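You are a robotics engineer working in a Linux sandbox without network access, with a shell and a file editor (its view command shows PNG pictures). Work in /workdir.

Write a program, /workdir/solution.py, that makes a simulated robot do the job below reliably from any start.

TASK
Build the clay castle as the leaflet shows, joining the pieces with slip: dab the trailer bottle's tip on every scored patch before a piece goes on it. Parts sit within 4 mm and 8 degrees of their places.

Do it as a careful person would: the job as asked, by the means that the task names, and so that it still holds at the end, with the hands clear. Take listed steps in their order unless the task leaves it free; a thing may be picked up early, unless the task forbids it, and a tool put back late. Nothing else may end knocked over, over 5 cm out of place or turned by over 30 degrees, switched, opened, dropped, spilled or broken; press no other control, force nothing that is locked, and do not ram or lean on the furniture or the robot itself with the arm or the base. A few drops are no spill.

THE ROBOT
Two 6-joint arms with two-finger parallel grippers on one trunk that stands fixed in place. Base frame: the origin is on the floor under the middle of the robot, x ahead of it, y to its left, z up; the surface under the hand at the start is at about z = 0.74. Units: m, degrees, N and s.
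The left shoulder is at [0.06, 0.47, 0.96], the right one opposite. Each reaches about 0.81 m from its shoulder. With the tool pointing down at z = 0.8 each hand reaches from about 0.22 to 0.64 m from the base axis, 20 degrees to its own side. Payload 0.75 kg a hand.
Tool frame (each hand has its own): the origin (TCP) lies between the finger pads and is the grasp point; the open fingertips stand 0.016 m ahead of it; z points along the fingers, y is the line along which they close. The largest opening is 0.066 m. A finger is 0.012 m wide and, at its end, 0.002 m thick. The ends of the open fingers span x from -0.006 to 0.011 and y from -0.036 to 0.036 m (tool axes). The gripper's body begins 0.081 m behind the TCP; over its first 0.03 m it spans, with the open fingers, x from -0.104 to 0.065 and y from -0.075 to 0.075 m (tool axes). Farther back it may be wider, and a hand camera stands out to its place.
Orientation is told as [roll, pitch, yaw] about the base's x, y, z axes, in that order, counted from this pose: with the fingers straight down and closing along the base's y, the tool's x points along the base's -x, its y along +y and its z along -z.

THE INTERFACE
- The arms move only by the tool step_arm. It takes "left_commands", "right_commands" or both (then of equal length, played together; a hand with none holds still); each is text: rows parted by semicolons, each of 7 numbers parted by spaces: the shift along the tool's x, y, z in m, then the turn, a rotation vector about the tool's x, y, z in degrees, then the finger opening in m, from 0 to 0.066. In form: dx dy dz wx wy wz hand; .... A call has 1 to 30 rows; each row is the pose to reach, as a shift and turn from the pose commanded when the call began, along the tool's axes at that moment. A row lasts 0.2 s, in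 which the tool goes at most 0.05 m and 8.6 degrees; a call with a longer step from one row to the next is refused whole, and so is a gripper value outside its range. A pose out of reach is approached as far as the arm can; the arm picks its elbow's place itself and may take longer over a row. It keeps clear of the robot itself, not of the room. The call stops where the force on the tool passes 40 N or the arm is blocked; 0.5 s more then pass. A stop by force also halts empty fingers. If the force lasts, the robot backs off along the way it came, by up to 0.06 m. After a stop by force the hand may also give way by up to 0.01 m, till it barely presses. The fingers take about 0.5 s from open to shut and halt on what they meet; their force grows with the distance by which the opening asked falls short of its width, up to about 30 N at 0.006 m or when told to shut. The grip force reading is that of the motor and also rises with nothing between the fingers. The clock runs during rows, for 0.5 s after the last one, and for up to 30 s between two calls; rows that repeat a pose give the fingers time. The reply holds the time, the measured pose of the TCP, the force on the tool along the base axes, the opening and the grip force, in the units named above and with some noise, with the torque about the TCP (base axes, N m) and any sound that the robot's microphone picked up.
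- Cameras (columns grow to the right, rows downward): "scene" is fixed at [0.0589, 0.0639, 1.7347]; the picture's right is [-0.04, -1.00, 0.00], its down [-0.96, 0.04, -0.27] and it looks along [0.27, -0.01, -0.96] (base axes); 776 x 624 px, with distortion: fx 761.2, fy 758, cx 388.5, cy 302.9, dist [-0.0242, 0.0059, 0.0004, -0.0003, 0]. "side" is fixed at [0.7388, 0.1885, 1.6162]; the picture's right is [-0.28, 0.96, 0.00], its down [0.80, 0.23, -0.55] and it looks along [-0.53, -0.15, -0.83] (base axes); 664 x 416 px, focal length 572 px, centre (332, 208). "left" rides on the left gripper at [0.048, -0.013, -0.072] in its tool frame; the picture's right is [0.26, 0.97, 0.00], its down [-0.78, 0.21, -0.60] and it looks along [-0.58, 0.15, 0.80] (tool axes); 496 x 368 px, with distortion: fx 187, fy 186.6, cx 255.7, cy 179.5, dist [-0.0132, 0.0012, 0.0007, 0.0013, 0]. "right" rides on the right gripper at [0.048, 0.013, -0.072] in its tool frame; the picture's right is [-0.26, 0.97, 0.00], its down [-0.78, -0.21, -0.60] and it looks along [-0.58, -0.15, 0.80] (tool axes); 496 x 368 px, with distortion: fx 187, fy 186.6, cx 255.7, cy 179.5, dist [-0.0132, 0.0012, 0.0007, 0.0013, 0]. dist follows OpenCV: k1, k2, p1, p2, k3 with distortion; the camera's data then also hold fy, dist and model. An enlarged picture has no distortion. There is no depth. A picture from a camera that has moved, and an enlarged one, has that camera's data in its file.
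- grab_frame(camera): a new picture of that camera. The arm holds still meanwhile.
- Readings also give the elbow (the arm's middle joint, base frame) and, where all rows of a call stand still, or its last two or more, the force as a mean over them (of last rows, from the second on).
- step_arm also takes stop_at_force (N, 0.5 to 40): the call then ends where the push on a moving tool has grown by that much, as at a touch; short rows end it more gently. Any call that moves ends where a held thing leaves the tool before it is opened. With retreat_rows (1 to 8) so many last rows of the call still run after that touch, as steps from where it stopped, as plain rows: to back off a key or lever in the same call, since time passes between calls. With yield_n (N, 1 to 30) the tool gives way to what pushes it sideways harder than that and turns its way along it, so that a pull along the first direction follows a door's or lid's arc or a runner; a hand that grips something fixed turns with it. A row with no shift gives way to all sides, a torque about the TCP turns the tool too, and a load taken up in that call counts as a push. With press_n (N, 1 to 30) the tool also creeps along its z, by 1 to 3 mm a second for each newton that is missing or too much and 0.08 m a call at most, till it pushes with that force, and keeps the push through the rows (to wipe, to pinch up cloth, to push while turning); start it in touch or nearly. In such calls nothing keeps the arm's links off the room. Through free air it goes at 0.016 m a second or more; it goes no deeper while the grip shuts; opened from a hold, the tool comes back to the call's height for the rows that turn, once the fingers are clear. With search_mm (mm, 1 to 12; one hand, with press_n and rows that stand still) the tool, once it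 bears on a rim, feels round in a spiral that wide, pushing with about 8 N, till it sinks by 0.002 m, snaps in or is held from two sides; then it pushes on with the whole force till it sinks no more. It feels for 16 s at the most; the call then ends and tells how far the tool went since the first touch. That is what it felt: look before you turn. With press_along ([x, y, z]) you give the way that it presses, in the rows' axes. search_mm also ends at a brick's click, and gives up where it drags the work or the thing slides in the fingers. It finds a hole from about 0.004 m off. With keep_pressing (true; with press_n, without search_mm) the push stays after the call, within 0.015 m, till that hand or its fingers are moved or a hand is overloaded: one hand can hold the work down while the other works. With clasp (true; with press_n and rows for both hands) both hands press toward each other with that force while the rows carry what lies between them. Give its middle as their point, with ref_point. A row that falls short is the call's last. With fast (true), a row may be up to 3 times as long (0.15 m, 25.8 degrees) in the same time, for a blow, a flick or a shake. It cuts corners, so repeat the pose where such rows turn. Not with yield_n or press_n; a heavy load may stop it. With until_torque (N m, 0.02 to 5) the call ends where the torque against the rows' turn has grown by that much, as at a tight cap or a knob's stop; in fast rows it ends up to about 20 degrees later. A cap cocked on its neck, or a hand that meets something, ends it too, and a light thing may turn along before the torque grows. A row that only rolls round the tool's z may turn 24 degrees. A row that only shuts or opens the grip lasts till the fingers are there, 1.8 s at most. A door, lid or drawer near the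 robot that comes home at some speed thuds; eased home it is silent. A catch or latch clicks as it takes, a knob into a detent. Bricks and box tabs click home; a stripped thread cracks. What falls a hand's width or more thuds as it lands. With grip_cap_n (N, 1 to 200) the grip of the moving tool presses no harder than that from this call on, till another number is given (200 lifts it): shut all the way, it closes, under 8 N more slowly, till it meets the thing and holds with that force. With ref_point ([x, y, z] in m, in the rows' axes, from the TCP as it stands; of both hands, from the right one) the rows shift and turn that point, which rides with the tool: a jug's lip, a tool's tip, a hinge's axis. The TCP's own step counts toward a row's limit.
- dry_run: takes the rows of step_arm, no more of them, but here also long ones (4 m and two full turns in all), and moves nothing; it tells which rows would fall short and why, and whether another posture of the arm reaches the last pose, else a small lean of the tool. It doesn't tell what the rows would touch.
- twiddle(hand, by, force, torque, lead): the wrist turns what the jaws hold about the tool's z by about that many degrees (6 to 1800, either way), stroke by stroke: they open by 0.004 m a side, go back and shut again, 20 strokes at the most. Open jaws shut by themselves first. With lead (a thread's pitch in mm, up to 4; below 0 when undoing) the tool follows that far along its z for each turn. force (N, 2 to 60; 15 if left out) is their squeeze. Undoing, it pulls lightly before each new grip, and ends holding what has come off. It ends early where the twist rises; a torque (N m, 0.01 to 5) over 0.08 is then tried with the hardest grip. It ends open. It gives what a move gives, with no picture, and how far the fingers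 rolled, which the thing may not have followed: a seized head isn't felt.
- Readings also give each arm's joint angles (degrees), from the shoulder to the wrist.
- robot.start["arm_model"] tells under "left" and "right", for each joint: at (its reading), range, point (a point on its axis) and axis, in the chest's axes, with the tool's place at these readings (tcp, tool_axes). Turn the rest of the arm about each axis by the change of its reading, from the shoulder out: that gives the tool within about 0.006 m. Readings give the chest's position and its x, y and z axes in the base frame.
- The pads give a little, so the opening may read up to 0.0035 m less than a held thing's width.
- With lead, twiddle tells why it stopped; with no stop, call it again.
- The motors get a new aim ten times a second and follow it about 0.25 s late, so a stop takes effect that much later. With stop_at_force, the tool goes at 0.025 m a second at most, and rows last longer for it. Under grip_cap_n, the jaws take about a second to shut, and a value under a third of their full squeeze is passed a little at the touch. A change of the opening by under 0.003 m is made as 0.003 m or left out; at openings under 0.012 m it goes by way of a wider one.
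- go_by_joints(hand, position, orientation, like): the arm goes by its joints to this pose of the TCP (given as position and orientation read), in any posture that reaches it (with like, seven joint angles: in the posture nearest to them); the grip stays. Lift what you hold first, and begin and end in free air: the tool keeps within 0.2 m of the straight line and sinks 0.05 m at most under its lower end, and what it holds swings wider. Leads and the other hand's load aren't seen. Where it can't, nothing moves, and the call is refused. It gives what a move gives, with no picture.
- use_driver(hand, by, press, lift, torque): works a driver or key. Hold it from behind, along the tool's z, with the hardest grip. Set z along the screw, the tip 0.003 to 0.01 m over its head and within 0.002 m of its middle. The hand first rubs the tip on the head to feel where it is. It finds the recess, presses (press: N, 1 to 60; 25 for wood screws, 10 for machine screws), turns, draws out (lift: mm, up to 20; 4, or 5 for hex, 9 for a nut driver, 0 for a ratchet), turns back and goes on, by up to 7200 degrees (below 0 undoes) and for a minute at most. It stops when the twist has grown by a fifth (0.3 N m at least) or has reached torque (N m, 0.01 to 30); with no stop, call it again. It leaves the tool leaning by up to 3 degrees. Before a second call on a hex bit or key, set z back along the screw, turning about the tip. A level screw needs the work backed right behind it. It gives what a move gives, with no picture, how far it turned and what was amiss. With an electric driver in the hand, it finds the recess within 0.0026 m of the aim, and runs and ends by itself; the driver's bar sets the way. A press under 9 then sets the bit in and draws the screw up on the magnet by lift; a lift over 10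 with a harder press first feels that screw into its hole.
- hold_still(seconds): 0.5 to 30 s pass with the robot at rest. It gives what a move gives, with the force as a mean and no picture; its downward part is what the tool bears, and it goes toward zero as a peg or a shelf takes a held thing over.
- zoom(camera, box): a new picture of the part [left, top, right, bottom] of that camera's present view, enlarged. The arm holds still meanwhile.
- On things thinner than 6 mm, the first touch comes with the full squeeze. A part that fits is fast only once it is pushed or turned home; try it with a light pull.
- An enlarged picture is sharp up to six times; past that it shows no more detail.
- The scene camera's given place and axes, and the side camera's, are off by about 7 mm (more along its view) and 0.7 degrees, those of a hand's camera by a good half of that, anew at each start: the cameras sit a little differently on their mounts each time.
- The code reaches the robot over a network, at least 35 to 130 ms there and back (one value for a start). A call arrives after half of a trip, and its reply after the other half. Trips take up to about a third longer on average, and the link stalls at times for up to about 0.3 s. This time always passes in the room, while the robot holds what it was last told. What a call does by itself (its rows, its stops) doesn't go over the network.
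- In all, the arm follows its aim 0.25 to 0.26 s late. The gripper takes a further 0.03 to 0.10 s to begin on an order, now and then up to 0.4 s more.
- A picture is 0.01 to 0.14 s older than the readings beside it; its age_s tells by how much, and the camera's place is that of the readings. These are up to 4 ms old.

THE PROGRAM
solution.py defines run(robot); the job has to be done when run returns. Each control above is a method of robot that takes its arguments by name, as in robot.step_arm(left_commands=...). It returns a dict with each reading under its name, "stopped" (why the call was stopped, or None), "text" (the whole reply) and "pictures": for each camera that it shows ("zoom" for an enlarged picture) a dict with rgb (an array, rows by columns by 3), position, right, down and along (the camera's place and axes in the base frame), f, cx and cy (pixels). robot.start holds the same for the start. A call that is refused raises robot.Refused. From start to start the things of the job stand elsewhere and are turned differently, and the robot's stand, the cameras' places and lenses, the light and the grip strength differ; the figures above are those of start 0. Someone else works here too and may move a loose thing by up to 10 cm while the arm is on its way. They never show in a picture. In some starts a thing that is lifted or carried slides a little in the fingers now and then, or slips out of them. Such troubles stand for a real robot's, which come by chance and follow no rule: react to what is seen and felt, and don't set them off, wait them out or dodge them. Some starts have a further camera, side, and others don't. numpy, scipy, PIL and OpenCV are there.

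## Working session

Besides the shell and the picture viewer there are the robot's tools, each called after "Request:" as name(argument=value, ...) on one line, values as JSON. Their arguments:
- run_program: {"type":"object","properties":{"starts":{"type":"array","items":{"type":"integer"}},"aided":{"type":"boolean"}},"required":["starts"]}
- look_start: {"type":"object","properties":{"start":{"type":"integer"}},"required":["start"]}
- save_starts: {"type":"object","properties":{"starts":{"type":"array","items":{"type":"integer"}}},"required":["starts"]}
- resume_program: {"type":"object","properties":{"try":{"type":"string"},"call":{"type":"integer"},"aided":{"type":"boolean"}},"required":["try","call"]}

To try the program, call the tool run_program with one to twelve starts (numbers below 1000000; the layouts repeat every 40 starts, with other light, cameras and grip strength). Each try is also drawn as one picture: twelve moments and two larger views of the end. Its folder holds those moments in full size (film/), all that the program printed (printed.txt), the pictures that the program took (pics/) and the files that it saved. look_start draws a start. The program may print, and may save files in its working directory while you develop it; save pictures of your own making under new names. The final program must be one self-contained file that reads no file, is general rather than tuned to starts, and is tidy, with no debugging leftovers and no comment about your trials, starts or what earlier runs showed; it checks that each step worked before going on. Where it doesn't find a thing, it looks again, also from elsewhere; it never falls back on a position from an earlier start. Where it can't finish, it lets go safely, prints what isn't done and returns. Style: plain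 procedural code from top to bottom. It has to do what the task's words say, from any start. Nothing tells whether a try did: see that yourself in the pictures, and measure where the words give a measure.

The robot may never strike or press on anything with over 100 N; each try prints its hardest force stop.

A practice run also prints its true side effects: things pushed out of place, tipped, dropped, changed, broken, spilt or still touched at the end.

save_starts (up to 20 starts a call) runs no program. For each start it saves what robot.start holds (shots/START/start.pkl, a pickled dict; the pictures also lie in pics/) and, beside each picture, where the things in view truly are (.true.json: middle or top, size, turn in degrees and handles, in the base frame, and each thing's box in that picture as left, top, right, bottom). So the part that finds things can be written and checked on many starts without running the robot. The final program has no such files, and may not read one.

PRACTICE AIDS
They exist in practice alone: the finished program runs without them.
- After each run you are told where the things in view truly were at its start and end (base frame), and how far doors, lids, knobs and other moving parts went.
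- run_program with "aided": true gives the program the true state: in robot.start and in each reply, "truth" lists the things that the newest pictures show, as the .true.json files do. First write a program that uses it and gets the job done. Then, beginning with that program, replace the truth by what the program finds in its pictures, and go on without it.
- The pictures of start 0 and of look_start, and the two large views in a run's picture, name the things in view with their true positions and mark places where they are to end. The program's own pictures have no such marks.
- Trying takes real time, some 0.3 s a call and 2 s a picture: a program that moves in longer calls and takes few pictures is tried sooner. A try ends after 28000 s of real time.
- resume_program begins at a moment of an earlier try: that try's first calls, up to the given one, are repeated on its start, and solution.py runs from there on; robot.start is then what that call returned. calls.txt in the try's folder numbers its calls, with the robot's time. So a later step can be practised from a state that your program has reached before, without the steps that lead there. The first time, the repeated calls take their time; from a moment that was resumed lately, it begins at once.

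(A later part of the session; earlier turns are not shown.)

```bash
cd /workdir; cat dev/p6_travel.py dev/p7_look.py
```

```text
# ---------------------------------------------------------------- free ways

def present():
    """The things whose place is known and which no hand holds."""
    return [t for t in WORLD.things if not t.lost and all(t is not arm.held for arm in WORLD.arms)]


def hand_solids(tool, opening):
    fingers = [body(f"finger {side}", tool @ pose(None, (0, side * opening / 2, 0))) for side in (1, -1)]
    return fingers + [body("palm", tool)]


def with_load(arm, tool):
    """The hand's solids at this pose, with what it holds."""
    if arm.held is None:
        return hand_solids(tool, arm.asked)
    return hand_solids(tool, arm.width) + [body(arm.held.kind, tool @ arm.grip)]


def gap(movers, things, far=0.03):
    """About the least distance between two groups of solids (below 0 if they overlap), or far if it is more."""
    middles = np.array([middle_of(t) for t in things]).reshape(-1, 3)
    radii = np.array([t.shape.radius for t in things])
    for mover in movers:
        for i in np.flatnonzero(np.linalg.norm(middles - middle_of(mover), axis=1) - radii < mover.shape.radius + far):
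            T = inverse(things[i].T) @ mover.T
            own, other = mover.shape, things[i].shape
            apart = np.linalg.norm(apply(T, own.middles)[:, None] - other.middles, axis=2)
            for j, k in np.argwhere(apart - own.radii[:, None] - other.radii < far):
                a, b = own.parts[j], other.parts[k]
                if (apply(T, a.corners) @ b.planes[:, :3].T + b.planes[:, 3]).min(0).max() < far:
                    depths = [apply(move, one.dots) @ two.planes[:, :3].T + two.planes[:, 3]
                              for one, two, move in ((a, b, T), (b, a, inverse(T)))]
                    far = min(far, max(min(d.max(1).min() for d in depths), *(d.min(0).max() for d in depths)))
    return far


def discomfort(arm, tools):
    """For true poses of the tool: a cost that grows with its tilt and near the joints' ends; infinite out of reach."""
    room = joint_room(joints_for(arm, tools))
    tilt = np.arccos(np.clip(-tools[..., 2, 2], -1, 1))
    cost = (tilt / (45 * DEG)) ** 2 + 2 * np.clip(1 - room / (18 * DEG), 0, 1) ** 2
    return np.where((room > 0) & (tilt < 63 * DEG), cost, np.inf)


def lifted(arm, q, height):
    """Readings for the tool so much higher, drawn in toward the shoulder where the arm would be too short."""
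    _, wrist, tool = links(arm, q)
    out = wrist + height * UP - shoulder_of(arm)
    allowed = np.sqrt(max(np.linalg.norm(wrist - shoulder_of(arm)), 0.585) ** 2 - out[2] ** 2)
    inward = out * [1, 1, 0] * max(1 - allowed / np.linalg.norm(out[:2]), 0)
    higher = joints_of(arm, shifted(tool, height * UP - inward))
    if not np.abs(higher - q).max() < 70 * DEG:
        higher = q - np.eye(6)[1] * height / 0.5
    return np.clip(higher, np.minimum(LOWEST, q), np.maximum(HIGHEST, q))


def steps_between(arm, a, b):
    twist = twist_between(links(arm, a)[2], links(arm, b)[2])
    return np.linspace(a, b, int(np.linalg.norm(twist[:3]) / 0.02 + np.abs(b - a).max() / (14 * DEG)) + 2)[1:]


def way_to(arm, goal):
    """Legs that lead to the goal readings, as high over the things as is needed."""
    things = present() + WORLD.fixtures
    ends = [tool_at(arm, q) for q in (arm.q, goal)]
    end_gaps = [gap(with_load(arm, T), things) for T in ends]
    far = np.linalg.norm(twist_between(*ends) * [1, 1, 0, 0.1, 0.1, 0.1]) > 0.05
    lowest = BOARD_Z + (0.10 if arm.held is None else 0.055) * far
    best = (-1.0, None)
    for extra in (0, 0.025, 0.05, 0.08, 0.12, 0.17):
        level = max(lowest, min(T[2, 3] for T in ends)) + extra
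        vias = [lifted(arm, q, level - T[2, 3]) for q, T in zip((arm.q, goal), ends) if level > T[2, 3] + 4 * MM]
        spare = 1.0
        for q in np.vstack([steps_between(arm, a, b) for a, b in zip([arm.q] + vias, vias + [goal])]):
            tool = tool_at(arm, q)
            needed = min([22 * MM] + [g - 3 * MM + 0.4 * np.linalg.norm(twist_between(T, tool) * [1, 1, 0, .1, .1, .1])
                                      for g, T in zip(end_gaps, ends)])
            spare = min(spare, gap(with_load(arm, tool), things, needed + 1 * MM) - needed)
            if spare < best[0]:
                break
        best = max(best, (spare, vias), key=lambda b: b[0])
        if spare >= 0:
            break
    if best[0] < -14 * MM:
        raise Trouble(f"the {arm.name} hand has no free way")
    return [(q, 1) for q in best[1]]


def approach(arm, tool):
    """Travel to a pose in free air and come to rest on it from above."""
    goal = joints_for(arm, tool)
    if not joint_room(goal) > -4 * DEG:
        raise Trouble(f"the {arm.name} arm cannot reach there")
    settle(arm, goal, way_to(arm, raised(arm, goal, 12 * MM * UP)))


def back_off(arm, shift):
    """Move the tool straight by this shift."""
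    goal = joints_for(arm, shifted(tool_at(arm), shift))
    if not (joint_room(goal) > -4 * DEG and np.abs(goal - arm.q).max() < 45 * DEG):
        goal = lifted(arm, arm.q, np.linalg.norm(shift))
    drive(arm, [(arm.q + 0.3 * (goal - arm.q), 2), (goal, 2)])


def park(arm):
    if not arm.parked:
        goal = joints_of(arm, pose(TOOL_DOWN, (0.3, -0.6 * arm.side, 1.0)))
        drive(arm, way_to(arm, goal) + [(goal, 1)])
        arm.parked = True


# ---------------------------------------------------------------- looking with a hand camera

def corners_of(*things):
    return np.vstack([apply(t.T, t.shape.corners) for t in things])


def hand_view(arm, points, least=0.5):
    """An enlarged picture of the hand's camera that holds these points, and at least that share of its field."""
    lens, tool = arm.lens, tool_at(arm)
    lens.T = tool @ arm.mount
    pixels = project(lens, points)
    low, high = np.clip([pixels.min(0) - 18, pixels.max(0) + 18], 0, lens.size)
    size = (lens.size * np.clip(((high - low) / lens.size).max(), least, 0.9)).astype(int)
    corner = np.clip((low + high - size) / 2, 0, lens.size - size).astype(int)
    reply = WORLD.robot.zoom(camera=arm.name, box=[int(n) for n in (*corner, *(corner + size))])
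    view = view_of(reply["pictures"]["zoom"])
    view.T = lens.T
    view.riders = hand_solids(tool, arm.opening + MM * (arm.held is not None))[:2]
    return view


def find_fingers(arm):
    """Measure how the camera sits against the open fingers."""
    set_fingers(arm, WIDEST)
    tool = tool_at(arm)
    view = hand_view(arm, apply(tool, np.array([[0, -0.04, 0], [0, 0.04, 0]])), 0.4)
    fingers, view.riders = view.riders, []
    for finger in fingers:
        finger.shape = solid(finger.shape.parts[:1])
    match = fit(view, fingers, [freedom(None, spread(3, 0.35), view.T[:3, 3].copy())], step=3)
    if match > 0.55:
        arm.mount = inverse(tool) @ view.T
    return match > 0.55


def colours_of(view, thing, others):
    """The picture's colours at points of a thing that the others do not hide."""
    points = apply(thing.T, inner_points(thing.shape, 80))
    pixels = project(view, points[~hidden(view.T[:3, 3], points, without(others, thing), 2 * MM)]).astype(int)
    pixels = pixels[((pixels >= 0) & (pixels < view.size)).all(1)]
    return channels(view)[pixels[:, 1], pixels[:, 0]]


def best_fit(view, things, focus, freedoms_for, tries, clay=None, **options):
    """Fit, try by try, till all agrees well. A try is a width of the freedoms and, if any, another pose for the
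    first focus to start from. With clay, that focus must have this colour. Gives the best quality and freedoms."""
    movers = [view] + view.riders + things
    start, best = [t.T for t in movers], (-1.0,)
    for width, rival in tries:
        for thing, T in zip(movers, start):
            thing.T = T
        if rival is not None:
            focus[0].T = rival
        freedoms = freedoms_for(width)
        overall = fit(view, things, freedoms, **options)
        quality = min([overall + 0.15] + [min(t.match * min(t.seen / 25, 1), t.firm + 0.3) for t in focus])
        quality -= 0.02 * width
        if clay is not None:
            tints = clay_tint(colours_of(view, focus[0], view.riders), clay)
            quality *= min(tints.sum() / (0.7 * len(tints) + 1), 1)
        if quality > best[0]:
            best = (quality, freedoms, [t.T for t in movers], [(t.seen, t.match, t.firm) for t in things])
        if quality > (0.68 if rival is None else 0.85):
            break
    for thing, T in zip(movers, best[2]):
        thing.T = T
    for thing, marks in zip(things, best[3]):
        thing.seen, thing.match, thing.firm = marks
    return best[:2]


def fit_held(arm, view):
    """Measure how the held thing sits in the fingers; it may have slid or swung about the pads."""
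    held, tool = arm.held, tool_at(arm)
    held.T = tool @ arm.first_grip
    pads = apply(tool, PADS)

    def freedoms_for(width):
        return [freedom([held], spread([1.5 * width, 0.5, 1.5 * width], [1.2, 2.5 * width, 1.2], tool[:3, :3]), pads)]

    quality, _ = best_fit(view, [held], [held], freedoms_for, [(width, None) for width in (1, 2.5, 5, 5)], step=3)
    if quality < 0.35:
        raise Trouble(f"the {held.kind} is not seen in the fingers")
    arm.grip = inverse(tool) @ held.T
    distance, angle = miss_of(arm.grip, arm.first_grip)
    if distance > 4 * MM or angle > 4 * DEG:
        arm.first_grip = arm.grip
    view.riders.append(held)


def loose_spread(thing, width):
    """How far a thing may be from where it was last seen."""
    if thing.flat:
        turn = min(2.5, 0.07 / thing.shape.radius) * (thing.shape.turns > 0)
        return seat_spread(thing, 1.8 * width, turn * width)
    return spread(3.0 * width, [6 * width, 6 * width, 6 * width * (thing.shape.turns > 0)], thing.T[:3, :3])


def camera_doubt(arm):
    """Let the local part of the arm's error fade with the way gone; gives how the errors move the tool."""
    kept = np.exp(-np.linalg.norm(arm.q - arm.last_look) / (25 * DEG)) if arm.last_look is not None else 1.0
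    scale = np.r_[np.ones(18), np.full(6, kept)]
    arm.error, arm.last_look = arm.error * scale, arm.q
    arm.doubt = arm.doubt * np.outer(scale, scale) + np.diag(ERROR_SPREAD ** 2 * (1.001 - scale ** 2))
    tool = tool_at(arm)
    return np.array([twist_between(tool, tool_at(arm, error=arm.error + 1e-5 * e)) / 1e-5 for e in np.eye(24)]).T


def look(arm, focus, points, least=0.5, rivals=(), widest=2.5):
    """Take a picture of these points and fit all that it shows. This corrects the arm's error, the grip, and
    the poses of the things in focus. Out of focus, the castle's floor is the steadiest mark."""
    J = camera_doubt(arm)
    tool = tool_at(arm)
    view = hand_view(arm, points, least)
    if arm.held is not None:
        fit_held(arm, view)
    camera, S = view.T, J @ arm.doubt @ J.T
    things = view.things = [t for t in present() + [WORLD.board]
                            if among(t, focus) or len(edge_points(view, t, 8, plain=True)[0]) > 5]
    before = [t.T for t in things]
    if not focus and sum(len(edge_points(view, t, 4, things, view.riders)[0]) for t in things) < 100:
        return view

    def freedoms_for(width):
        return [freedom(None, np.linalg.cholesky(S), tool[:3, 3])] + [
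            freedom([t], loose_spread(t, width if among(t, focus) else 0.35 if t is WORLD.floor else 0.8))
            for t in things]

    tries = [(1.5, T) for T in rivals] + [(w, None) for w in ((1, 1, widest, widest) if arm.looks > 1 else [1] * 8)]
    doubtful = focus and not focus[0].sure
    quality, freedoms = best_fit(view, things, focus, freedoms_for, tries, arm.clay if doubtful else None,
                                 screens=[PLATFORM, WORLD.leaflet])
    if quality < (0.5 if doubtful else 0.42):
        for thing, T in zip(things, before):
            thing.T = T
        arm.looks = min(arm.looks, 2)
        raise Trouble(f"the {focus[0].kind if focus else 'table'} is not where the {arm.name} hand expected it")
    if arm.clay is None and among(WORLD.floor, things) and WORLD.floor.seen * WORLD.floor.match > 40:
        arm.clay = np.median(colours_of(view, WORLD.floor, things + view.riders), 0)
    for thing, T in zip(things, before):
        fitted, kept = thing.T, among(thing, focus)
        if len(thing.variants) > 1 and thing.match > 0.6 and (kept or thing.flat and not thing.known):
            weigh(view, thing, things + view.riders)
        if not kept and thing is not WORLD.floor:
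            thing.T = T @ inverse(fitted) @ thing.T
        thing.missed = thing.seen > 60 and thing.match < 0.2
    tell_long_walls_apart()
    gain = arm.doubt @ J.T @ np.linalg.inv(S)
    for _ in range(3):
        arm.error = arm.error + gain @ twist_between(tool_at(arm), view.T @ inverse(camera) @ tool)
    arm.doubt = arm.doubt - gain @ (S - freedoms[0].covariance) @ gain.T
    arm.looks += 1
    return view


def go_view(arm, point, distance, wanted):
    """Bring the camera that far from a point, as nearly in the wanted direction from it as is comfortable."""
    leans = [np.eye(3)] + [rot_about(np.array([np.cos(a), np.sin(a), 0]) * tilt * DEG)
                           for tilt in (15, 30, 45) for a in np.arange(8) * np.pi / 4]
    turns = np.array([lean @ rot_z(yaw * DEG) @ TOOL_DOWN for lean in leans for yaw in range(0, 360, 20)])
    sight = arm.mount[:3, :3] @ rot_x(12 * DEG) @ UP
    tools = np.tile(np.eye(4), (len(turns), 1, 1))
    tools[:, :3, :3], tools[:, :3, 3] = turns, point - turns @ (arm.mount[:3, 3] + distance * sight)
    cost = discomfort(arm, tools) + 5 * (1 + turns @ sight @ wanted / np.linalg.norm(wanted))
    cost += 0.3 * np.nan_to_num(np.abs(joints_for(arm, tools) - arm.q).max(1))
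    things = present() + WORLD.fixtures
    for i in np.argsort(cost)[:np.isfinite(cost).sum()]:
        eye = apply(tools[i], arm.mount[:3, 3])
        if gap(with_load(arm, tools[i]), things) > (22 if arm.looks else 29) * MM and not hidden(
                eye, np.array([point + 0.04 * (eye - point) / distance]), without(things, TABLE)).any():
            goal = joints_for(arm, tools[i])
            return drive(arm, way_to(arm, goal) + [(goal, 3), (goal, 1)])
    raise Trouble(f"the {arm.name} hand finds no place to look from")


def use_arm(arm):
    """Clear the other arm away; on first use, learn this one's errors from a few looks at the board."""
    park(without(WORLD.arms, arm)[0])
    for attempt in range(7):
        if arm.looks >= 3 and arm.fingers_found:
            return
        point = apply(WORLD.board.T, [arm.side * (0.1, 0.0, 0.17)[attempt % 3], 0, 0.03])
        wanted = np.array([(-0.5, 0.0, 1), (-0.1, -0.8 * arm.side, 1), (-0.3, 0.4 * arm.side, 1)][attempt % 3])
        arm.asked = WIDEST
        go_view(arm, point, 0.25 if arm.looks else 0.3, wanted)
        arm.fingers_found = arm.fingers_found or find_fingers(arm)
        try:
            look(arm, [], point[None], 0.8)
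        except Trouble:
            continue
    raise Trouble(f"the {arm.name} hand does not recognise the table")
```

```bash
cd /workdir; cat dev/z_debug.py; cat dev/score.py; cat dev/bare.py
```

```text
# ================================================================ DEV ONLY
import pickle, time, io, traceback, builtins
LOG = open('log.txt', 'w')
np.set_printoptions(precision=1, suppress=True, linewidth=200)
D = Record(n=0, truth={}, depth=0, pics=0, fits=[], calls=0)
DN = {'castle floor': 'floor', 'gate wall': 'gate wall', 'window wall': 'window wall', 'short wall': 'short wall',
      'round tower': 'tower', 'cone roof': 'cone', 'battlement roof': 'roof', 'square turret': 'turret',
      'pyramid spire': 'spire', 'slip trailer bottle': 'bottle', 'trailer stand': 'stand', 'clay pieces board': 'board'}


def say(*a):
    print(f"[{WORLD.time:5.0f} c{D.calls} p{D.pics}]", *a, flush=True, file=LOG)


def print(*a, **k):
    builtins.print(*a, **k)
    if "file" not in k:
        builtins.print("!!!!", *a, file=LOG)


class DRobot:
    def __init__(s, r):
        s.r, s.start, s.Refused = r, r.start, r.Refused

    def __getattr__(s, name):
        def call(**k):
            reply = getattr(s.r, name)(**k)
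            D.calls += 1
            D.pics += len(reply.get("pictures") or {})
            if reply.get("truth"):
                D.truth = reply["truth"]
            D.reply = reply
            return reply
        return call


class DPickler(pickle.Pickler):
    def persistent_id(s, o):
        if isinstance(o, DRobot):
            return ("robot", 0)
        if isinstance(o, Record):
            for k, v in SHAPES.items():
                if o is v and (k != "floor" or v.height < 0.02):
                    return ("shape", k)
            if o is PLATFORM or o is TABLE:
                return ("fixed", o.kind)
        if isinstance(o, np.ndarray) and o.dtype == np.uint8 and o.ndim == 3:
            return ("rgb", 0)


def dumps(*extra):
    f = io.BytesIO()
    DPickler(f).dump((vars(WORLD), extra))
    return f.getvalue()


def overlay(view, things, name):
    im = view.rgb[..., ::-1].copy()
    for t in things + view.riders:
        col = (0, 255, 0) if among(t, view.riders) else (255, 0, 0) if getattr(t, "match", 1) > 0.5 else (0, 0, 255)
        for u in edge_points(view, t, 5, things, without(view.riders, t))[1]:
            cv2.circle(im, tuple(int(n) for n in np.round(u * 4)), 3, col, -1, cv2.LINE_AA, 2)
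    cv2.imwrite(name, im, [cv2.IMWRITE_JPEG_QUALITY, 80])


def tw(A, B):
    t = twist_between(A, B)
    return f"{t[:3] / MM}{t[3:] / DEG}".replace("  ", " ")


def truth_vs(thing, ref):
    """error of my relative position thing-ref against the truth (mm)"""
    def centre(t):
        c = corners_of(t) if t.kind != "floor" else apply(t.T, [[0, -.0065, .005]])
        return (c.min(0) + c.max(0)) / 2
    got = []
    for t in (thing, ref):
        c = [np.array(x["centre"]) for x in D.truth if DN.get(x["name"]) == t.kind]
        if not c:
            return ""
        got.append(min(c, key=lambda p: np.linalg.norm(p - centre(t))) - centre(t))
    return f"true-mine {(got[0] - got[1]) / MM}"


_best_fit, _hand_view, _look = best_fit, hand_view, look


def best_fit(*a, **k):
    r = _best_fit(*a, **k)
    D.fits.append(r[0])
    return r


def hand_view(*a, **k):
    D.view = _hand_view(*a, **k)
    return D.view


def look(arm, focus, points, least=0.5, rivals=(), widest=2.5):
    D.n += 1
    D.fits, t0 = [], time.process_time()
    state = dumps(arm, focus, points, least, rivals, widest)
    tool, grip, before = tool_at(arm), arm.grip, [t.T for t in focus]
    D.view = None
    try:
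        return _look(arm, focus, points, least, rivals, widest)
    finally:
        if D.view is not None:
            s = f"L{D.n} {arm.name[0]} q{'/'.join('%.2f' % q for q in D.fits)} {time.process_time() - t0:.1f}s tool{tw(tool, tool_at(arm))}"
            for t, T in zip(focus, before):
                s += f" {t.kind}({getattr(t, 'seen', 0)},{getattr(t, 'match', 0):.2f},{getattr(t, 'firm', 0):.2f}){tw(T, t.T)}"
            if len(focus) == 2:
                s += " " + truth_vs(*focus)
            if arm.held is not None:
                arm.held.T = tool_at(arm) @ arm.grip
                s += f" held({getattr(arm.held, 'seen', 0)}){tw(grip, arm.grip)} {truth_vs(arm.held, WORLD.floor)}"
            say(s, *[f"MISSED {t.kind}({t.seen},{t.match:.2f})" for t in getattr(D.view, "things", []) if t.missed])
            p = D.reply["pictures"]["zoom"]
            pickle.dump((state, {k: v for k, v in p.items() if k != "rgb"}, cv2.imencode(".png", p["rgb"])[1], D.truth),
                        open(f"L{D.n:03d}.pkl", "wb"))
            overlay(D.view, getattr(D.view, "things", []), f"L{D.n:03d}.jpg")


def traced(name, describe, result=lambda r: ""):
    inner = globals()[name]

    def outer(*a, **k):
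        if describe:
            say(name, describe(*a, **k))
        t0 = time.process_time()
        r = inner(*a, **k)
        if result(r) or time.process_time() - t0 > 3 and not describe:
            say(" ", name, "->", result(r), f"{time.process_time() - t0:.1f}s")
        return r
    globals()[name] = outer


def tilt_deg(tool):
    return round(float(np.arccos(np.clip(-tool[2, 2], -1, 1)) / DEG))


traced("pick", lambda p, c: f"{p.kind} {c.arm.name} tilt {tilt_deg(p.T @ c.grasp)} at {p.T[:3, 3] / MM} cost {c.cost:.1f}")
traced("join", lambda a, s: s.kind)
traced("put_down", lambda a, anchor, *r, **k: f"{a.held.kind} on {anchor.kind}")
traced("dab_patch", lambda a, spots: f"{spots[0] / MM} grip {tilt_deg(a.grip @ pose(TOOL_DOWN) @ pose(TOOL_DOWN))} in view {tip_in_view(a, a.grip)}")
traced("touch_down", None, lambda r: f"{r / MM:.1f}")
traced("find_fingers", None, lambda r: str(r))
traced("route", None)
traced("bottle_carry", None)
traced("clear_away", lambda *a: "")
traced("is_bare", None, lambda r: "BARE" * int(r))
traced("review", lambda s: s.kind)
traced("recover", lambda: "")
_settle, _set_fingers, _locate, _build_round, _release = settle, set_fingers, locate, build_round, release


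def settle(arm, goal, before=(), way=UP, touch=False):
    r = _settle(arm, goal, before, way, touch)
    say(f"    settle{' touch' * touch} miss", tw(tool_at(arm, goal), tool_at(arm)), "F", D.reply[arm.name + "_ft_force"])
    return r


def set_fingers(arm, opening):
    _set_fingers(arm, opening)
    say(f"    fingers {opening / MM:.1f} -> {arm.opening / MM:.1f}")


def locate(plan, check):
    D.n += 1
    t0 = time.process_time()
    pickle.dump((dumps(check), (plan.T, plan.f, *plan.centre), cv2.imencode(".png", plan.rgb)[1]),
                open(f"P{D.n:03d}.pkl", "wb"))
    _locate(plan, check)
    say(f"P{D.n} {time.process_time() - t0:.1f}s lost {[t.kind for t in WORLD.things if t.lost]} tipped",
        [(t.kind, round(float(tilt_of(t.T) / DEG))) for t in present() if not t.flat or tilt_of(t.T) > 0.1], "unknown",
        [t.kind for t in WORLD.pieces if not t.known])
    overlay(plan, present() + [WORLD.board, WORLD.leaflet], f"P{D.n:03d}.jpg")


def build_round(steps):
    say("ROUND", [s.kind for s in steps])
    open(f"W{D.calls:04d}.pkl", "wb").write(dumps())
    _build_round(steps)
    if PULL and all(s.joined for s in steps):
        for s in steps:
            pull_test(s)


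def release(arm, place):
    D.last_release = (arm, arm.grip, arm.width)
    _release(arm, place)


_confirm = confirm


def confirm(arm, step, piece, allowed):
    step.held_as = D.last_release
    return _confirm(arm, step, piece, allowed)


def pull_test(step):
    arm, grip, width = step.held_as
    wait_till(step.joined + 35)
    use_arm(arm)
    floor = WORLD.floor
    arm.asked = min(width + 11 * MM, WIDEST)
    for _ in range(2):
        approach(arm, shifted(floor.T @ step.seat @ inverse(grip), 0.04 * UP))
        look(arm, [floor], corners_of(floor))
    tool = floor.T @ step.seat @ inverse(grip)
    for _ in range(2):
        settle(arm, joints_for(arm, shifted(tool, 1 * MM * UP)))
    set_fingers(arm, 0)
    q0, cmd, z0 = arm.q, arm.command, tool_at(arm)[2, 3]
    def state():
        tr = WORLD.robot.grab_frame(camera=arm.name)["truth"]
        f = [t for t in tr if t["name"] == "castle floor"]
        p = [t for t in tr if DN.get(t["name"]) == step.kind]
        p = min(p, key=lambda t: np.linalg.norm(np.array(t["centre"]) - (floor.T @ step.seat)[:3, 3])) if p else None
        return (f[0]["centre"][2] if f else np.nan), (p["centre"][2] if p else np.nan)
    a = state()
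    drive(arm, [(joints_for(arm, shifted(tool_at(arm), 16 * MM * UP)), 6)])
    b = state()
    print("PULL", step.kind, "tool %.0f floor %.0f piece %.0f" % ((tool_at(arm)[2, 3] - z0) / MM, (b[0] - a[0]) / MM, (b[1] - a[1]) / MM))
    drive(arm, [(q0, 6)])
    set_fingers(arm, min(width + 11 * MM, WIDEST))
    back_off(arm, 0.05 * UP)


_run = run


def run(robot):
    robot = DRobot(robot)
    try:
        _run(robot)
        pickle.dump(robot.grab_frame(camera="scene").get("truth"), open("end.pkl", "wb"))
    except Stop:
        pass
    except Exception:
        traceback.print_exc(file=LOG)
        print(traceback.format_exc()[-300:])
    say("END")


class Stop(Exception):
    pass


_recover = recover


def recover():
    D.depth += 1
    if D.depth > MAX_RECOVER:
        raise Stop
    _recover()


MAX_RECOVER = 7
PULL = False
import sys,glob,pickle,numpy as np
np.set_printoptions(precision=1,suppress=True,linewidth=220)
W={'window wall':[(0,22,90)],'gate wall':[(0,-22,90)],'short wall':[(-37,0,0),(37,0,0)],'battlement roof':[(0,0,90)],'square turret':[(0,0,0)],'pyramid spire':[(0,0,0)],'round tower':[(-68.3,0,0),(68.3,0,0)],'cone roof':[(-68.3,0,0),(68.3,0,0)]}
Z={'window wall':33,'gate wall':33,'short wall':33,'battlement roof':70,'square turret':85,'pyramid spire':116,'round tower':40,'cone roof':96}
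def score(truth):
    f=[t for t in truth if t['name']=='castle floor'][0];a=np.radians(f['yaw']);R=np.array([[np.cos(a),-np.sin(a),0],[np.sin(a),np.cos(a),0],[0,0,1]]);out=[]
    for t in truth:
        if t['name'] in W:
            p=(np.array(t['centre'])-f['centre'])@R*1000+[0,-6.5,0]
            x,y,_=min(W[t['name']],key=lambda w:abs(w[0]-p[0]));e=p-[x,y,Z[t['name']]]
            turn=(t['yaw']-f['yaw']+45)%90-45 if t['name'] not in('round tower','cone roof') else 0
            out.append((t['name'].split()[0][:4],e,turn,t['tilt']))
    return out
if __name__=='__main__':
  for d in sorted(sum([glob.glob('/workdir/runs/%03d_*'%int(r)) for r in sys.argv[1:]],[])):
    try: truth=pickle.load(open(d+'/end.pkl','rb'))
    except FileNotFoundError: truth=pickle.load(open(sorted(glob.glob(d+'/L*.pkl'))[-1],'rb'))[3]
    o=score(truth)
    print(d.split('/')[-1],len(o),'max %.1f mm %.0f deg tilt %.0f |'%(max(np.linalg.norm(e) for _,e,_,_ in o),max(abs(t) for _,_,t,_ in o),max(t for *_,t in o)),' '.join('%s(%.1f,%.1f,%.1f)'%(n,*e) for n,e,_,_ in o if np.linalg.norm(e)>1.8))
exec(open('/workdir/dev/rp.py').read())
ims=[]
for a in sys.argv[1:]:
    run,n=a.split(':');r,s=run.split('_');args,truth=load_look('%03d_start%s'%(int(r),s),int(n))
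    view=look(*args);pts=args[2][:len(args[2])-len(SHAPES['bottle'].corners)];px=project(view,pts)
    k=3;c=px.mean(0).astype(int);im=(255*(view.rgb[...,::-1]/255.)**.8).astype(np.uint8)
    M=np.array([[k,0,300-k*c[0]],[0,k,225-k*c[1]]],float);im=cv2.warpAffine(im,M,(600,450),flags=cv2.INTER_CUBIC)
    for p,P in zip(px,pts):
        bare=is_bare(view,apply(inverse(WORLD.floor.T),P));cv2.circle(im,tuple((M@[*p,1]).astype(int).tolist()),3,(0,0,255) if bare else (0,255,0),-1)
    cv2.putText(im,a+' %.2fmm/px'%(np.linalg.norm(view.T[:3,3]-pts[0])/view.f/MM),(5,20),0,.6,(0,255,255),2);ims.append(im)
mont(ims,'/tmp/a.png',3,1.0)
```

```bash
cd /workdir; ls runs/033_start66 | head -30; tail -5 runs/033_start60/log.txt; cat runs/033_start60/printed.txt | tail -20
```

```text
L002.jpg
L002.pkl
L003.jpg
L003.pkl
L004.jpg
L004.pkl
L005.jpg
L005.pkl
L006.jpg
L006.pkl
L007.jpg
L007.pkl
L008.jpg
L008.pkl
L009.jpg
L009.pkl
L010.jpg
L010.pkl
L011.jpg
L011.pkl
L012.jpg
L012.pkl
L013.jpg
L013.pkl
L014.jpg
L014.pkl
L015.jpg
L015.pkl
L016.jpg
L016.pkl
[    0 c0 p0] recover 
```

```bash
cd /workdir; grep -n -A22 "dab_patch" runs/033_start66/log.txt | sed -n 1,110p | cut -c1-200
```

```text
60:[  169 c80 p29] dab_patch [-30.8  22.   10. ] grip 20 in view True
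61-[  173 c82 p30] L22 r q0.87/0.92 0.1s tool[ 0.1 0.5 -0.1][ 0.  0. -0.1] floor(127,0.94,0.67)[-0.1 0.5 0. ][-0. 0. 0.] held(242)[-0.3 0.5 -0.1][-0.4 -0.1 -0.4] true-mine [ 0.4  4.4 -0.4]
62-[  175 c83 p30]     settle miss [-1.9 1.7 -0.9][-0.  0.3 0.4] F [1.4, 0.2, 0.5]
63-[  175 c84 p31] L23 r q0.90/1.10 0.1s tool[-0.1 -0.1 -0.3][ 0. 0. -0.] held(291)[ 0. -0. 0.][-0.1 0. -0.1] true-mine [-0.2  4.6 -0.1]
64-[  178 c85 p31]     settle touch miss [-0.3 -1.1 1.9][ 0.  0. -0.4] F [-2.1, -1.8, 3.1]
65-[  178 c85 p31]   touch_down -> -0.6 0.0s
66-[  180 c86 p31]     settle touch miss [-0.8 -0.8 2.3][ 0. -0.1 -0. ] F [0.4, 0.2, 3.1]
67-[  180 c86 p31]   touch_down -> -0.2 0.0s
68-[  183 c87 p31]     settle touch miss [-0.4 -0.3 2.5][-0.1 -0.1 -0.2] F [-1.8, -0.4, 3.6]
69-[  183 c87 p31]   touch_down -> -0.0 0.0s
70-[  186 c88 p31]     settle touch miss [ 0.6 -0.8 2.6][-0.1 -0.1 -0.4] F [1.5, 0.9, 4.8]
71-[  186 c88 p31]   touch_down -> 0.1 0.0s
72-[  188 c89 p31]     settle touch miss [-0.4 -0.5 2.3][-0.1 -0. -0.4] F [-1.7, -1.4, 4.8]
73-[  188 c89 p31]   touch_down -> -0.2 0.0s
74-[  192 c92 p32] L24 r q0.95/1.02 0.1s tool[0.3 0.2 0.2][-0. 0. 0.] held(245)[ 1. -0.3 -0.4][0.2 0.5 0. ] true-mine [-1.2  4.2 -0.5]
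75-[  192 c92 p32]   is_bare -> BARE 0.0s
76-[  194 c93 p32]     settle miss [-0.2 -1.8 -0.1][-0.2 0. -0.4] F [1.6, -0.3, 1.1]
77-[  194 c94 p33] L25 r q0.89/1.05 0.1s tool[-0.1 0.1 -0.1][-0.1 0. -0. ] held(285)[-0.  0.  0.1][-0. -0. -0.1] true-mine [-1.2  4.4  0.2]
78-[  196 c95 p33]     settle touch miss [0.4 0.6 3.1][ 0.2 -0.2 0.1] F [0.7, -0.1, 5.4]
79-[  196 c95 p33]   touch_down -> 0.6 0.0s
80-[  199 c98 p34] L26 r q0.90/1.02 0.1s tool[-0.  0.1 0.1][-0. 0. -0.] held(282)[ 0.3 -0.1 -0.1][0.1 0.2 0. ] true-mine [-0.4  4.5  0.4]
81:[  199 c98 p34] dab_patch [-37.  -10.5  10. ] grip 21 in view True
82-[  201 c100 p35] L27 r q0.88/0.75 0.1s tool[ 0.1 0.5 -0.1][0.1 0. 0. ] floor(198,0.77,0.69)[-0.  0.2 0. ][-0. 0. -0.] held(243)[-0.2 0.1 0. ][-0. -0.1 -0. ] true-mine [-3.5  3.9  0. ]
83-[  204 c101 p35]     settle miss [-1. -0.2 -2.5][-0.2 0.2 0.2] F [-2.8, -3.7, 0.1]
84-[  204 c102 p36] L28 r q0.87/0.97 0.1s tool[-0.1 -0.3 0. ][ 0. -0. -0.] held(289)[ 0.1 -0.  0. ][ 0. 0. -0.] true-mine [-3.6  3.7  0.3]
85-[  206 c103 p36]     settle touch miss [ 0.8 -0.2 3. ][ 0. -0.2 -0. ] F [0.1, -0.8, 1.7]
86-[  206 c103 p36]   touch_down -> 0.5 0.0s
87-[  209 c104 p36]     settle touch miss [0.5 0.7 1.5][ 0.4 -0.1 -0.2] F [2.9, 2.4, 4.6]
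88-[  209 c104 p36]   touch_down -> -1.0 0.0s
89-[  211 c105 p36]     settle touch miss [1.7 0.3 2.5][ 0.3 -0.1 -0.2] F [0.4, -0.2, 1.1]
90-[  211 c105 p36]   touch_down -> 0.0 0.0s
91-[  214 c108 p37] L29 r q0.85/1.09 0.1s tool[0. 0.2 0.2][-0. -0. -0.] held(253)[ 0.2 -0.1 -0.1][0.1 0.1 0.1] true-mine [-2.9  3.6 -0.2]
92:[  214 c108 p37] dab_patch [ 37.  -10.5  10. ] grip 21 in view True
93-[  216 c110 p38] L30 r q0.95/0.83 0.1s tool[-0. 0. -0.][-0.1 0.  0. ] floor(76,1.00,0.55)[0. 0. 0.][ 0. -0. 0.] held(243)[ 0.1 -0.1 -0.1][-0.  0. -0.1] true-mine [-4.8  2.4 -0.1]
94-[  219 c111 p38]     settle miss [0.8 1. 3.4][ 0.3 -0.4 -0.4] F [0.0, -0.2, 1.3]
95-[  219 c112 p39] L31 r q0.89/1.01 0.1s tool[ 0.1 0.2 -0.2][-0.1 0.1 0. ] held(286)[-0.  0.1 0. ][ 0. -0.  0.1] true-mine [-4.   2.7 -0.3]
96-[  221 c113 p39]     settle touch miss [0.1 0.1 1.6][-0.  0.  0.4] F [-1.1, -1.8, 4.9]
97-[  221 c113 p39]   touch_down -> -0.9 0.0s
98-[  224 c114 p39]     settle touch miss [ 1. -0.6 2. ][-0. -0.4 0.3] F [3.8, 2.5, 6.8]
99-[  224 c114 p39]   touch_down -> -0.5 0.0s
100-[  226 c115 p39]     settle touch miss [-0.3 0.6 1.9][ 0.1 -0.2 0.6] F [-6.0, -4.8, 3.5]
101-[  226 c115 p39]   touch_down -> -0.6 0.0s
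102-[  230 c118 p40] L32 r q0.91/1.02 0.1s tool[0.1 0.1 0.1][-0. 0. -0.] held(267)[ 5. -1. -2.1][ 0.4 2.9 -0.3] true-mine [-5.8  3.4 -0.9]
103-[  230 c118 p40]   is_bare -> BARE 0.0s
104-[  230 c118 p40]   is_bare -> BARE 0.0s
105-[  233 c119 p40]     settle miss [-0.4 -0.1 -1.4][-0.1 -0.2 0.1] F [1.2, -0.1, 1.4]
106-[  233 c120 p41] L33 r q0.89/1.02 0.1s tool[0.2 0.1 0.1][ 0. 0. -0.] held(282)[-0.1 -0.1 0.1][-0.3 -0. -0.7] true-mine [-4.9  2.   0.2]
107-[  235 c121 p41]     settle touch miss [0.1 0.5 3.3][ 0.1 -0.1 0.3] F [0.9, 0.3, 6.6]
108-[  235 c121 p41]   touch_down -> 0.8 0.0s
109-[  238 c122 p41]     settle touch miss [0.2 0.5 2.5][-0.1 -0.2 0.7] F [1.1, 0.6, 4.8]
110-[  238 c122 p41]   touch_down -> 0.0 0.0s
111-[  241 c125 p42] L34 r q0.91/0.98 0.1s tool[0. 0.1 0.1][-0. 0. -0.] held(267)[ 1.2 -0.2 -0.6][ 0.1 0.7 -0.1] true-mine [-5.1  1.9 -0.4]
112-[  241 c125 p42]   is_bare -> BARE 0.0s
113-[  244 c126 p42]     settle miss [ 1.1 0.1 -0.1][0.1 0.2 0. ] F [0.9, 0.5, 0.9]
114-[  244 c127 p43] L35 r q0.88/1.01 0.1s tool[-0.2 0.2 -0.1][0. 0. 0.] held(279)[-0.  0.1 0. ][ 0. -0.  0.1] true-mine [-4.7  2.7 -0. ]
--
119:[  249 c131 p44] dab_patch [-37.8 -22.   10. ] grip 26 in view True
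120-[  251 c133 p45] L37 r q0.88/0.77 0.1s tool[-0. -0.1 -0.2][ 0.1 -0. -0. ] floor(192,0.79,0.72)[ 0.1 0.2 -0. ][-0. 0. -0.] held(249)[-0.1 0.2 0.1][ 0. -0.  0.2] true-mine [-4.3  2.4  0.6]
121-[  253 c134 p45]     settle miss [ 0.2 -1. -0.7][-0.3 0.1 0.2] F [0.2, -1.6, 1.4]
122-[  253 c135 p46] L38 r q0.87/1.00 0.1s tool[-0.  0.1 -0.2][0. 0. 0.] held(275)[-0.1 -0.1 -0. ][-0. -0. -0.2] true-mine [-4.5  2.1 -0.3]
123-[  256 c136 p46]     settle touch miss [-0.2 1.1 1.9][ 0.2 -0.1 0.1] F [2.6, 2.7, 4.8]
124-[  256 c136 p46]   touch_down -> -0.6 0.0s
125-[  258 c137 p46]     settle touch miss [1.2 1.1 1.9][ 0.1 -0.4 0.2] F [3.5, 3.2, 6.3]
126-[  258 c137 p46]   touch_down -> -0.6 0.0s
127-[  261 c138 p46]     settle touch miss [-0.5 0.8 2.1][ 0.3 -0.  0.1] F [1.1, 1.0, 4.0]
128-[  261 c138 p46]   touch_down -> -0.4 0.0s
129-[  264 c141 p47] L39 r q0.89/1.00 0.1s tool[-0.1 0.  0.1][-0.  0.1 -0. ] held(250)[ 4.2 -0.5 -2.1][ 0.2 2.5 -0.2] true-mine [-5.4  2.6 -0.1]
130-[  264 c141 p47]   is_bare -> BARE 0.0s
131-[  264 c141 p47]   is_bare -> BARE 0.0s
132-[  267 c142 p47]     settle miss [-1.6 0.5 -0.4][ 0.2 -0.  0.2] F [-0.2, -0.4, 0.1]
133-[  267 c143 p48] L40 r q0.88/1.03 0.1s tool[-0. -0.1 -0.1][ 0. -0. -0.] held(274)[-0. 0. 0.][-0.3 0. -0.5] true-mine [-4.9  2.7  0.3]
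134-[  269 c144 p48]     settle touch miss [0.1 1.8 2.8][ 0.4 -0.1 -0.1] F [0.6, -0.8, 2.4]
135-[  269 c144 p48]   touch_down -> 0.3 0.0s
136-[  272 c145 p48]     settle touch miss [0.3 0. 2.5][ 0.2 -0.1 -0. ] F [1.9, 1.6, 4.4]
137-[  272 c145 p48]   touch_down -> -0.0 0.0s
138-[  275 c148 p49] L41 r q0.87/0.99 0.1s tool[0.1 0. 0.2][-0. 0. -0.] held(244)[ 1.1 -0. -0.6][0.4 0.7 0.6] true-mine [-5.5  2.4  0.3]
139-[  275 c148 p49]   is_bare -> BARE 0.0s
140-[  277 c149 p49]     settle miss [1.1 0.5 1.4][ 0.  0.1 -0.1] F [1.0, 0.2, 1.4]
141-[  277 c150 p50] L42 r q0.85/1.02 0.1s tool[ 0.1 0.2 -0. ][ 0. -0. -0.] held(269)[ 0.1 0. -0. ][-0.4 0. -0.7] true-mine [-4.6  2.3  0.5]
--
145:[  283 c154 p51] dab_patch [ 17.6 -22.   10. ] grip 29 in view True
146-[  285 c156 p52] L44 r q0.88/0.98 0.1s tool[0.1 0.2 0.2][0.1 0. 0. ] floor(116,1.00,0.72)[ 0.1 0.1 -0. ][-0. -0.  0.1] held(251)[ 0. -0.1 -0.1][ 0. -0. -0.1] true-mine [-4.8  2.8 -0.5]
147-[  287 c157 p52]     settle miss [-0.3 0.7 0.3][ 0.3 -0.4 0.2] F [0.0, 0.7, 1.0]
148-[  287 c158 p53] L45 r q0.87/1.02 0.1s tool[-0.  0.2 0.1][-0. 0. 0.] held(272)[0.1 0.1 0. ][-0. 0. -0.] true-mine [-4.3  2.5 -0.5]
149-[  290 c159 p53]     settle touch miss [0.4 1.2 2.4][ 0.  0.1 -0.1] F [-0.9, -0.2, 5.7]
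150-[  290 c159 p53]   touch_down -> -0.1 0.0s
151-[  292 c160 p53]     settle touch miss [-0.1 0.7 2.6][-0.  0.2 -0. ] F [-0.2, -0.8, 4.0]
152-[  292 c160 p53]   touch_down -> 0.1 0.0s
153-[  295 c161 p53]     settle touch miss [0. 0.6 2.4][-0.1 0. -0.1] F [-1.1, 0.4, 3.6]
154-[  295 c161 p53]   touch_down -> -0.1 0.0s
155-[  298 c164 p54] L46 r q0.91/1.02 0.1s tool[-0.  0. -0.1][0. 0. 0.] held(251)[-0.  0. -0.1][0.1 0. 0.1] true-mine [-4.7  2.6 -0.3]
156-[  298 c164 p54]   is_bare -> BARE 0.0s
157-[  300 c165 p54]     settle miss [ 0.8 -0.7 -0.1][-0.  0.2 -0. ] F [0.3, 0.2, 0.9]
158-[  300 c166 p55] L47 r q0.86/1.06 0.1s tool[-0.1 -0.  0.2][-0. -0. -0.] held(269)[0. 0.1 0.1][-0.1 0. -0. ] true-mine [-5.2  2.3 -0.1]
159-[  303 c167 p55]     settle touch miss [0.2 0.4 3.6][ 0.1 -0. -0.1] F [0.6, 0.2, 5.2]
160-[  303 c167 p55]   touch_down -> 1.1 0.0s
161-[  306 c170 p56] L48 r q0.88/1.05 0.1s tool[0.1 0.1 0. ][ 0. -0. 0.] held(262)[ 0. 0. -0.][-0. -0. -0.] true-mine [-4.7  1.8 -0.2]
162-[  306 c170 p56]   is_bare -> BARE 0.0s
163-[  308 c171 p56]     settle miss [-0.7 -0.3 -1.6][-0.3 0.1 0.1] F [-1.6, -2.1, -0.3]
164-[  308 c172 p57] L49 r q0.86/1.02 0.1s tool[-0.1 0.1 -0.2][0. 0. 0.] held(272)[ 0. -0. 0.][-0. 0. 0.] true-mine [-4.6  2.  -0.3]
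165-[  311 c173 p57]     settle touch miss [0.4 0.9 4.4][ 0.2 -0.3 -0.4] F [-0.5, -0.5, 4.3]
166-[  311 c173 p57]   touch_down -> 1.9 0.0s
167-[  314 c176 p58] L50 r q0.88/1.03 0.1s tool[ 0.2 -0.  0.2][-0. -0. -0.] held(260)[ 0.1 0. -0. ][-0. 0. -0.] true-mine [-4.9  2.  -0.8]
--
251:[  447 c262 p85] dab_patch [28.9 22.5 65. ] grip 20 in view True
252-[  452 c264 p86] L78 r q0.90/0.89 0.1s tool[-0.6 -0.5 0.1][ 0.2 0. -0.1] floor(224,0.91,0.81)[-0.  0.2 -0. ][-0.1 0.  0.3] held(241)[0.3 0.1 0.1][-0.3 -0. -0.5] true-mine [-0.3 -0.2  0.6]
253-[  454 c265 p86]     settle miss [-0.1 -0.2 -1.5][ 0.1 0.2 -0.2] F [1.2, 0.0, 1.8]
254-[  454 c266 p87] L79 r q0.89/1.05 0.1s tool[ 0.1 -0.4 0.2][ 0. -0. 0.] held(258)[-0. -0.  0.1][-0. -0. -0.] true-mine [-0.8  0.6  0.4]
255-[  457 c267 p87]     settle touch miss [ 0.3 -1.2 2.6][-0. -0.2 0.1] F [0.7, -1.0, 3.3]
256-[  457 c267 p87]   touch_down -> 0.1 0.0s
```

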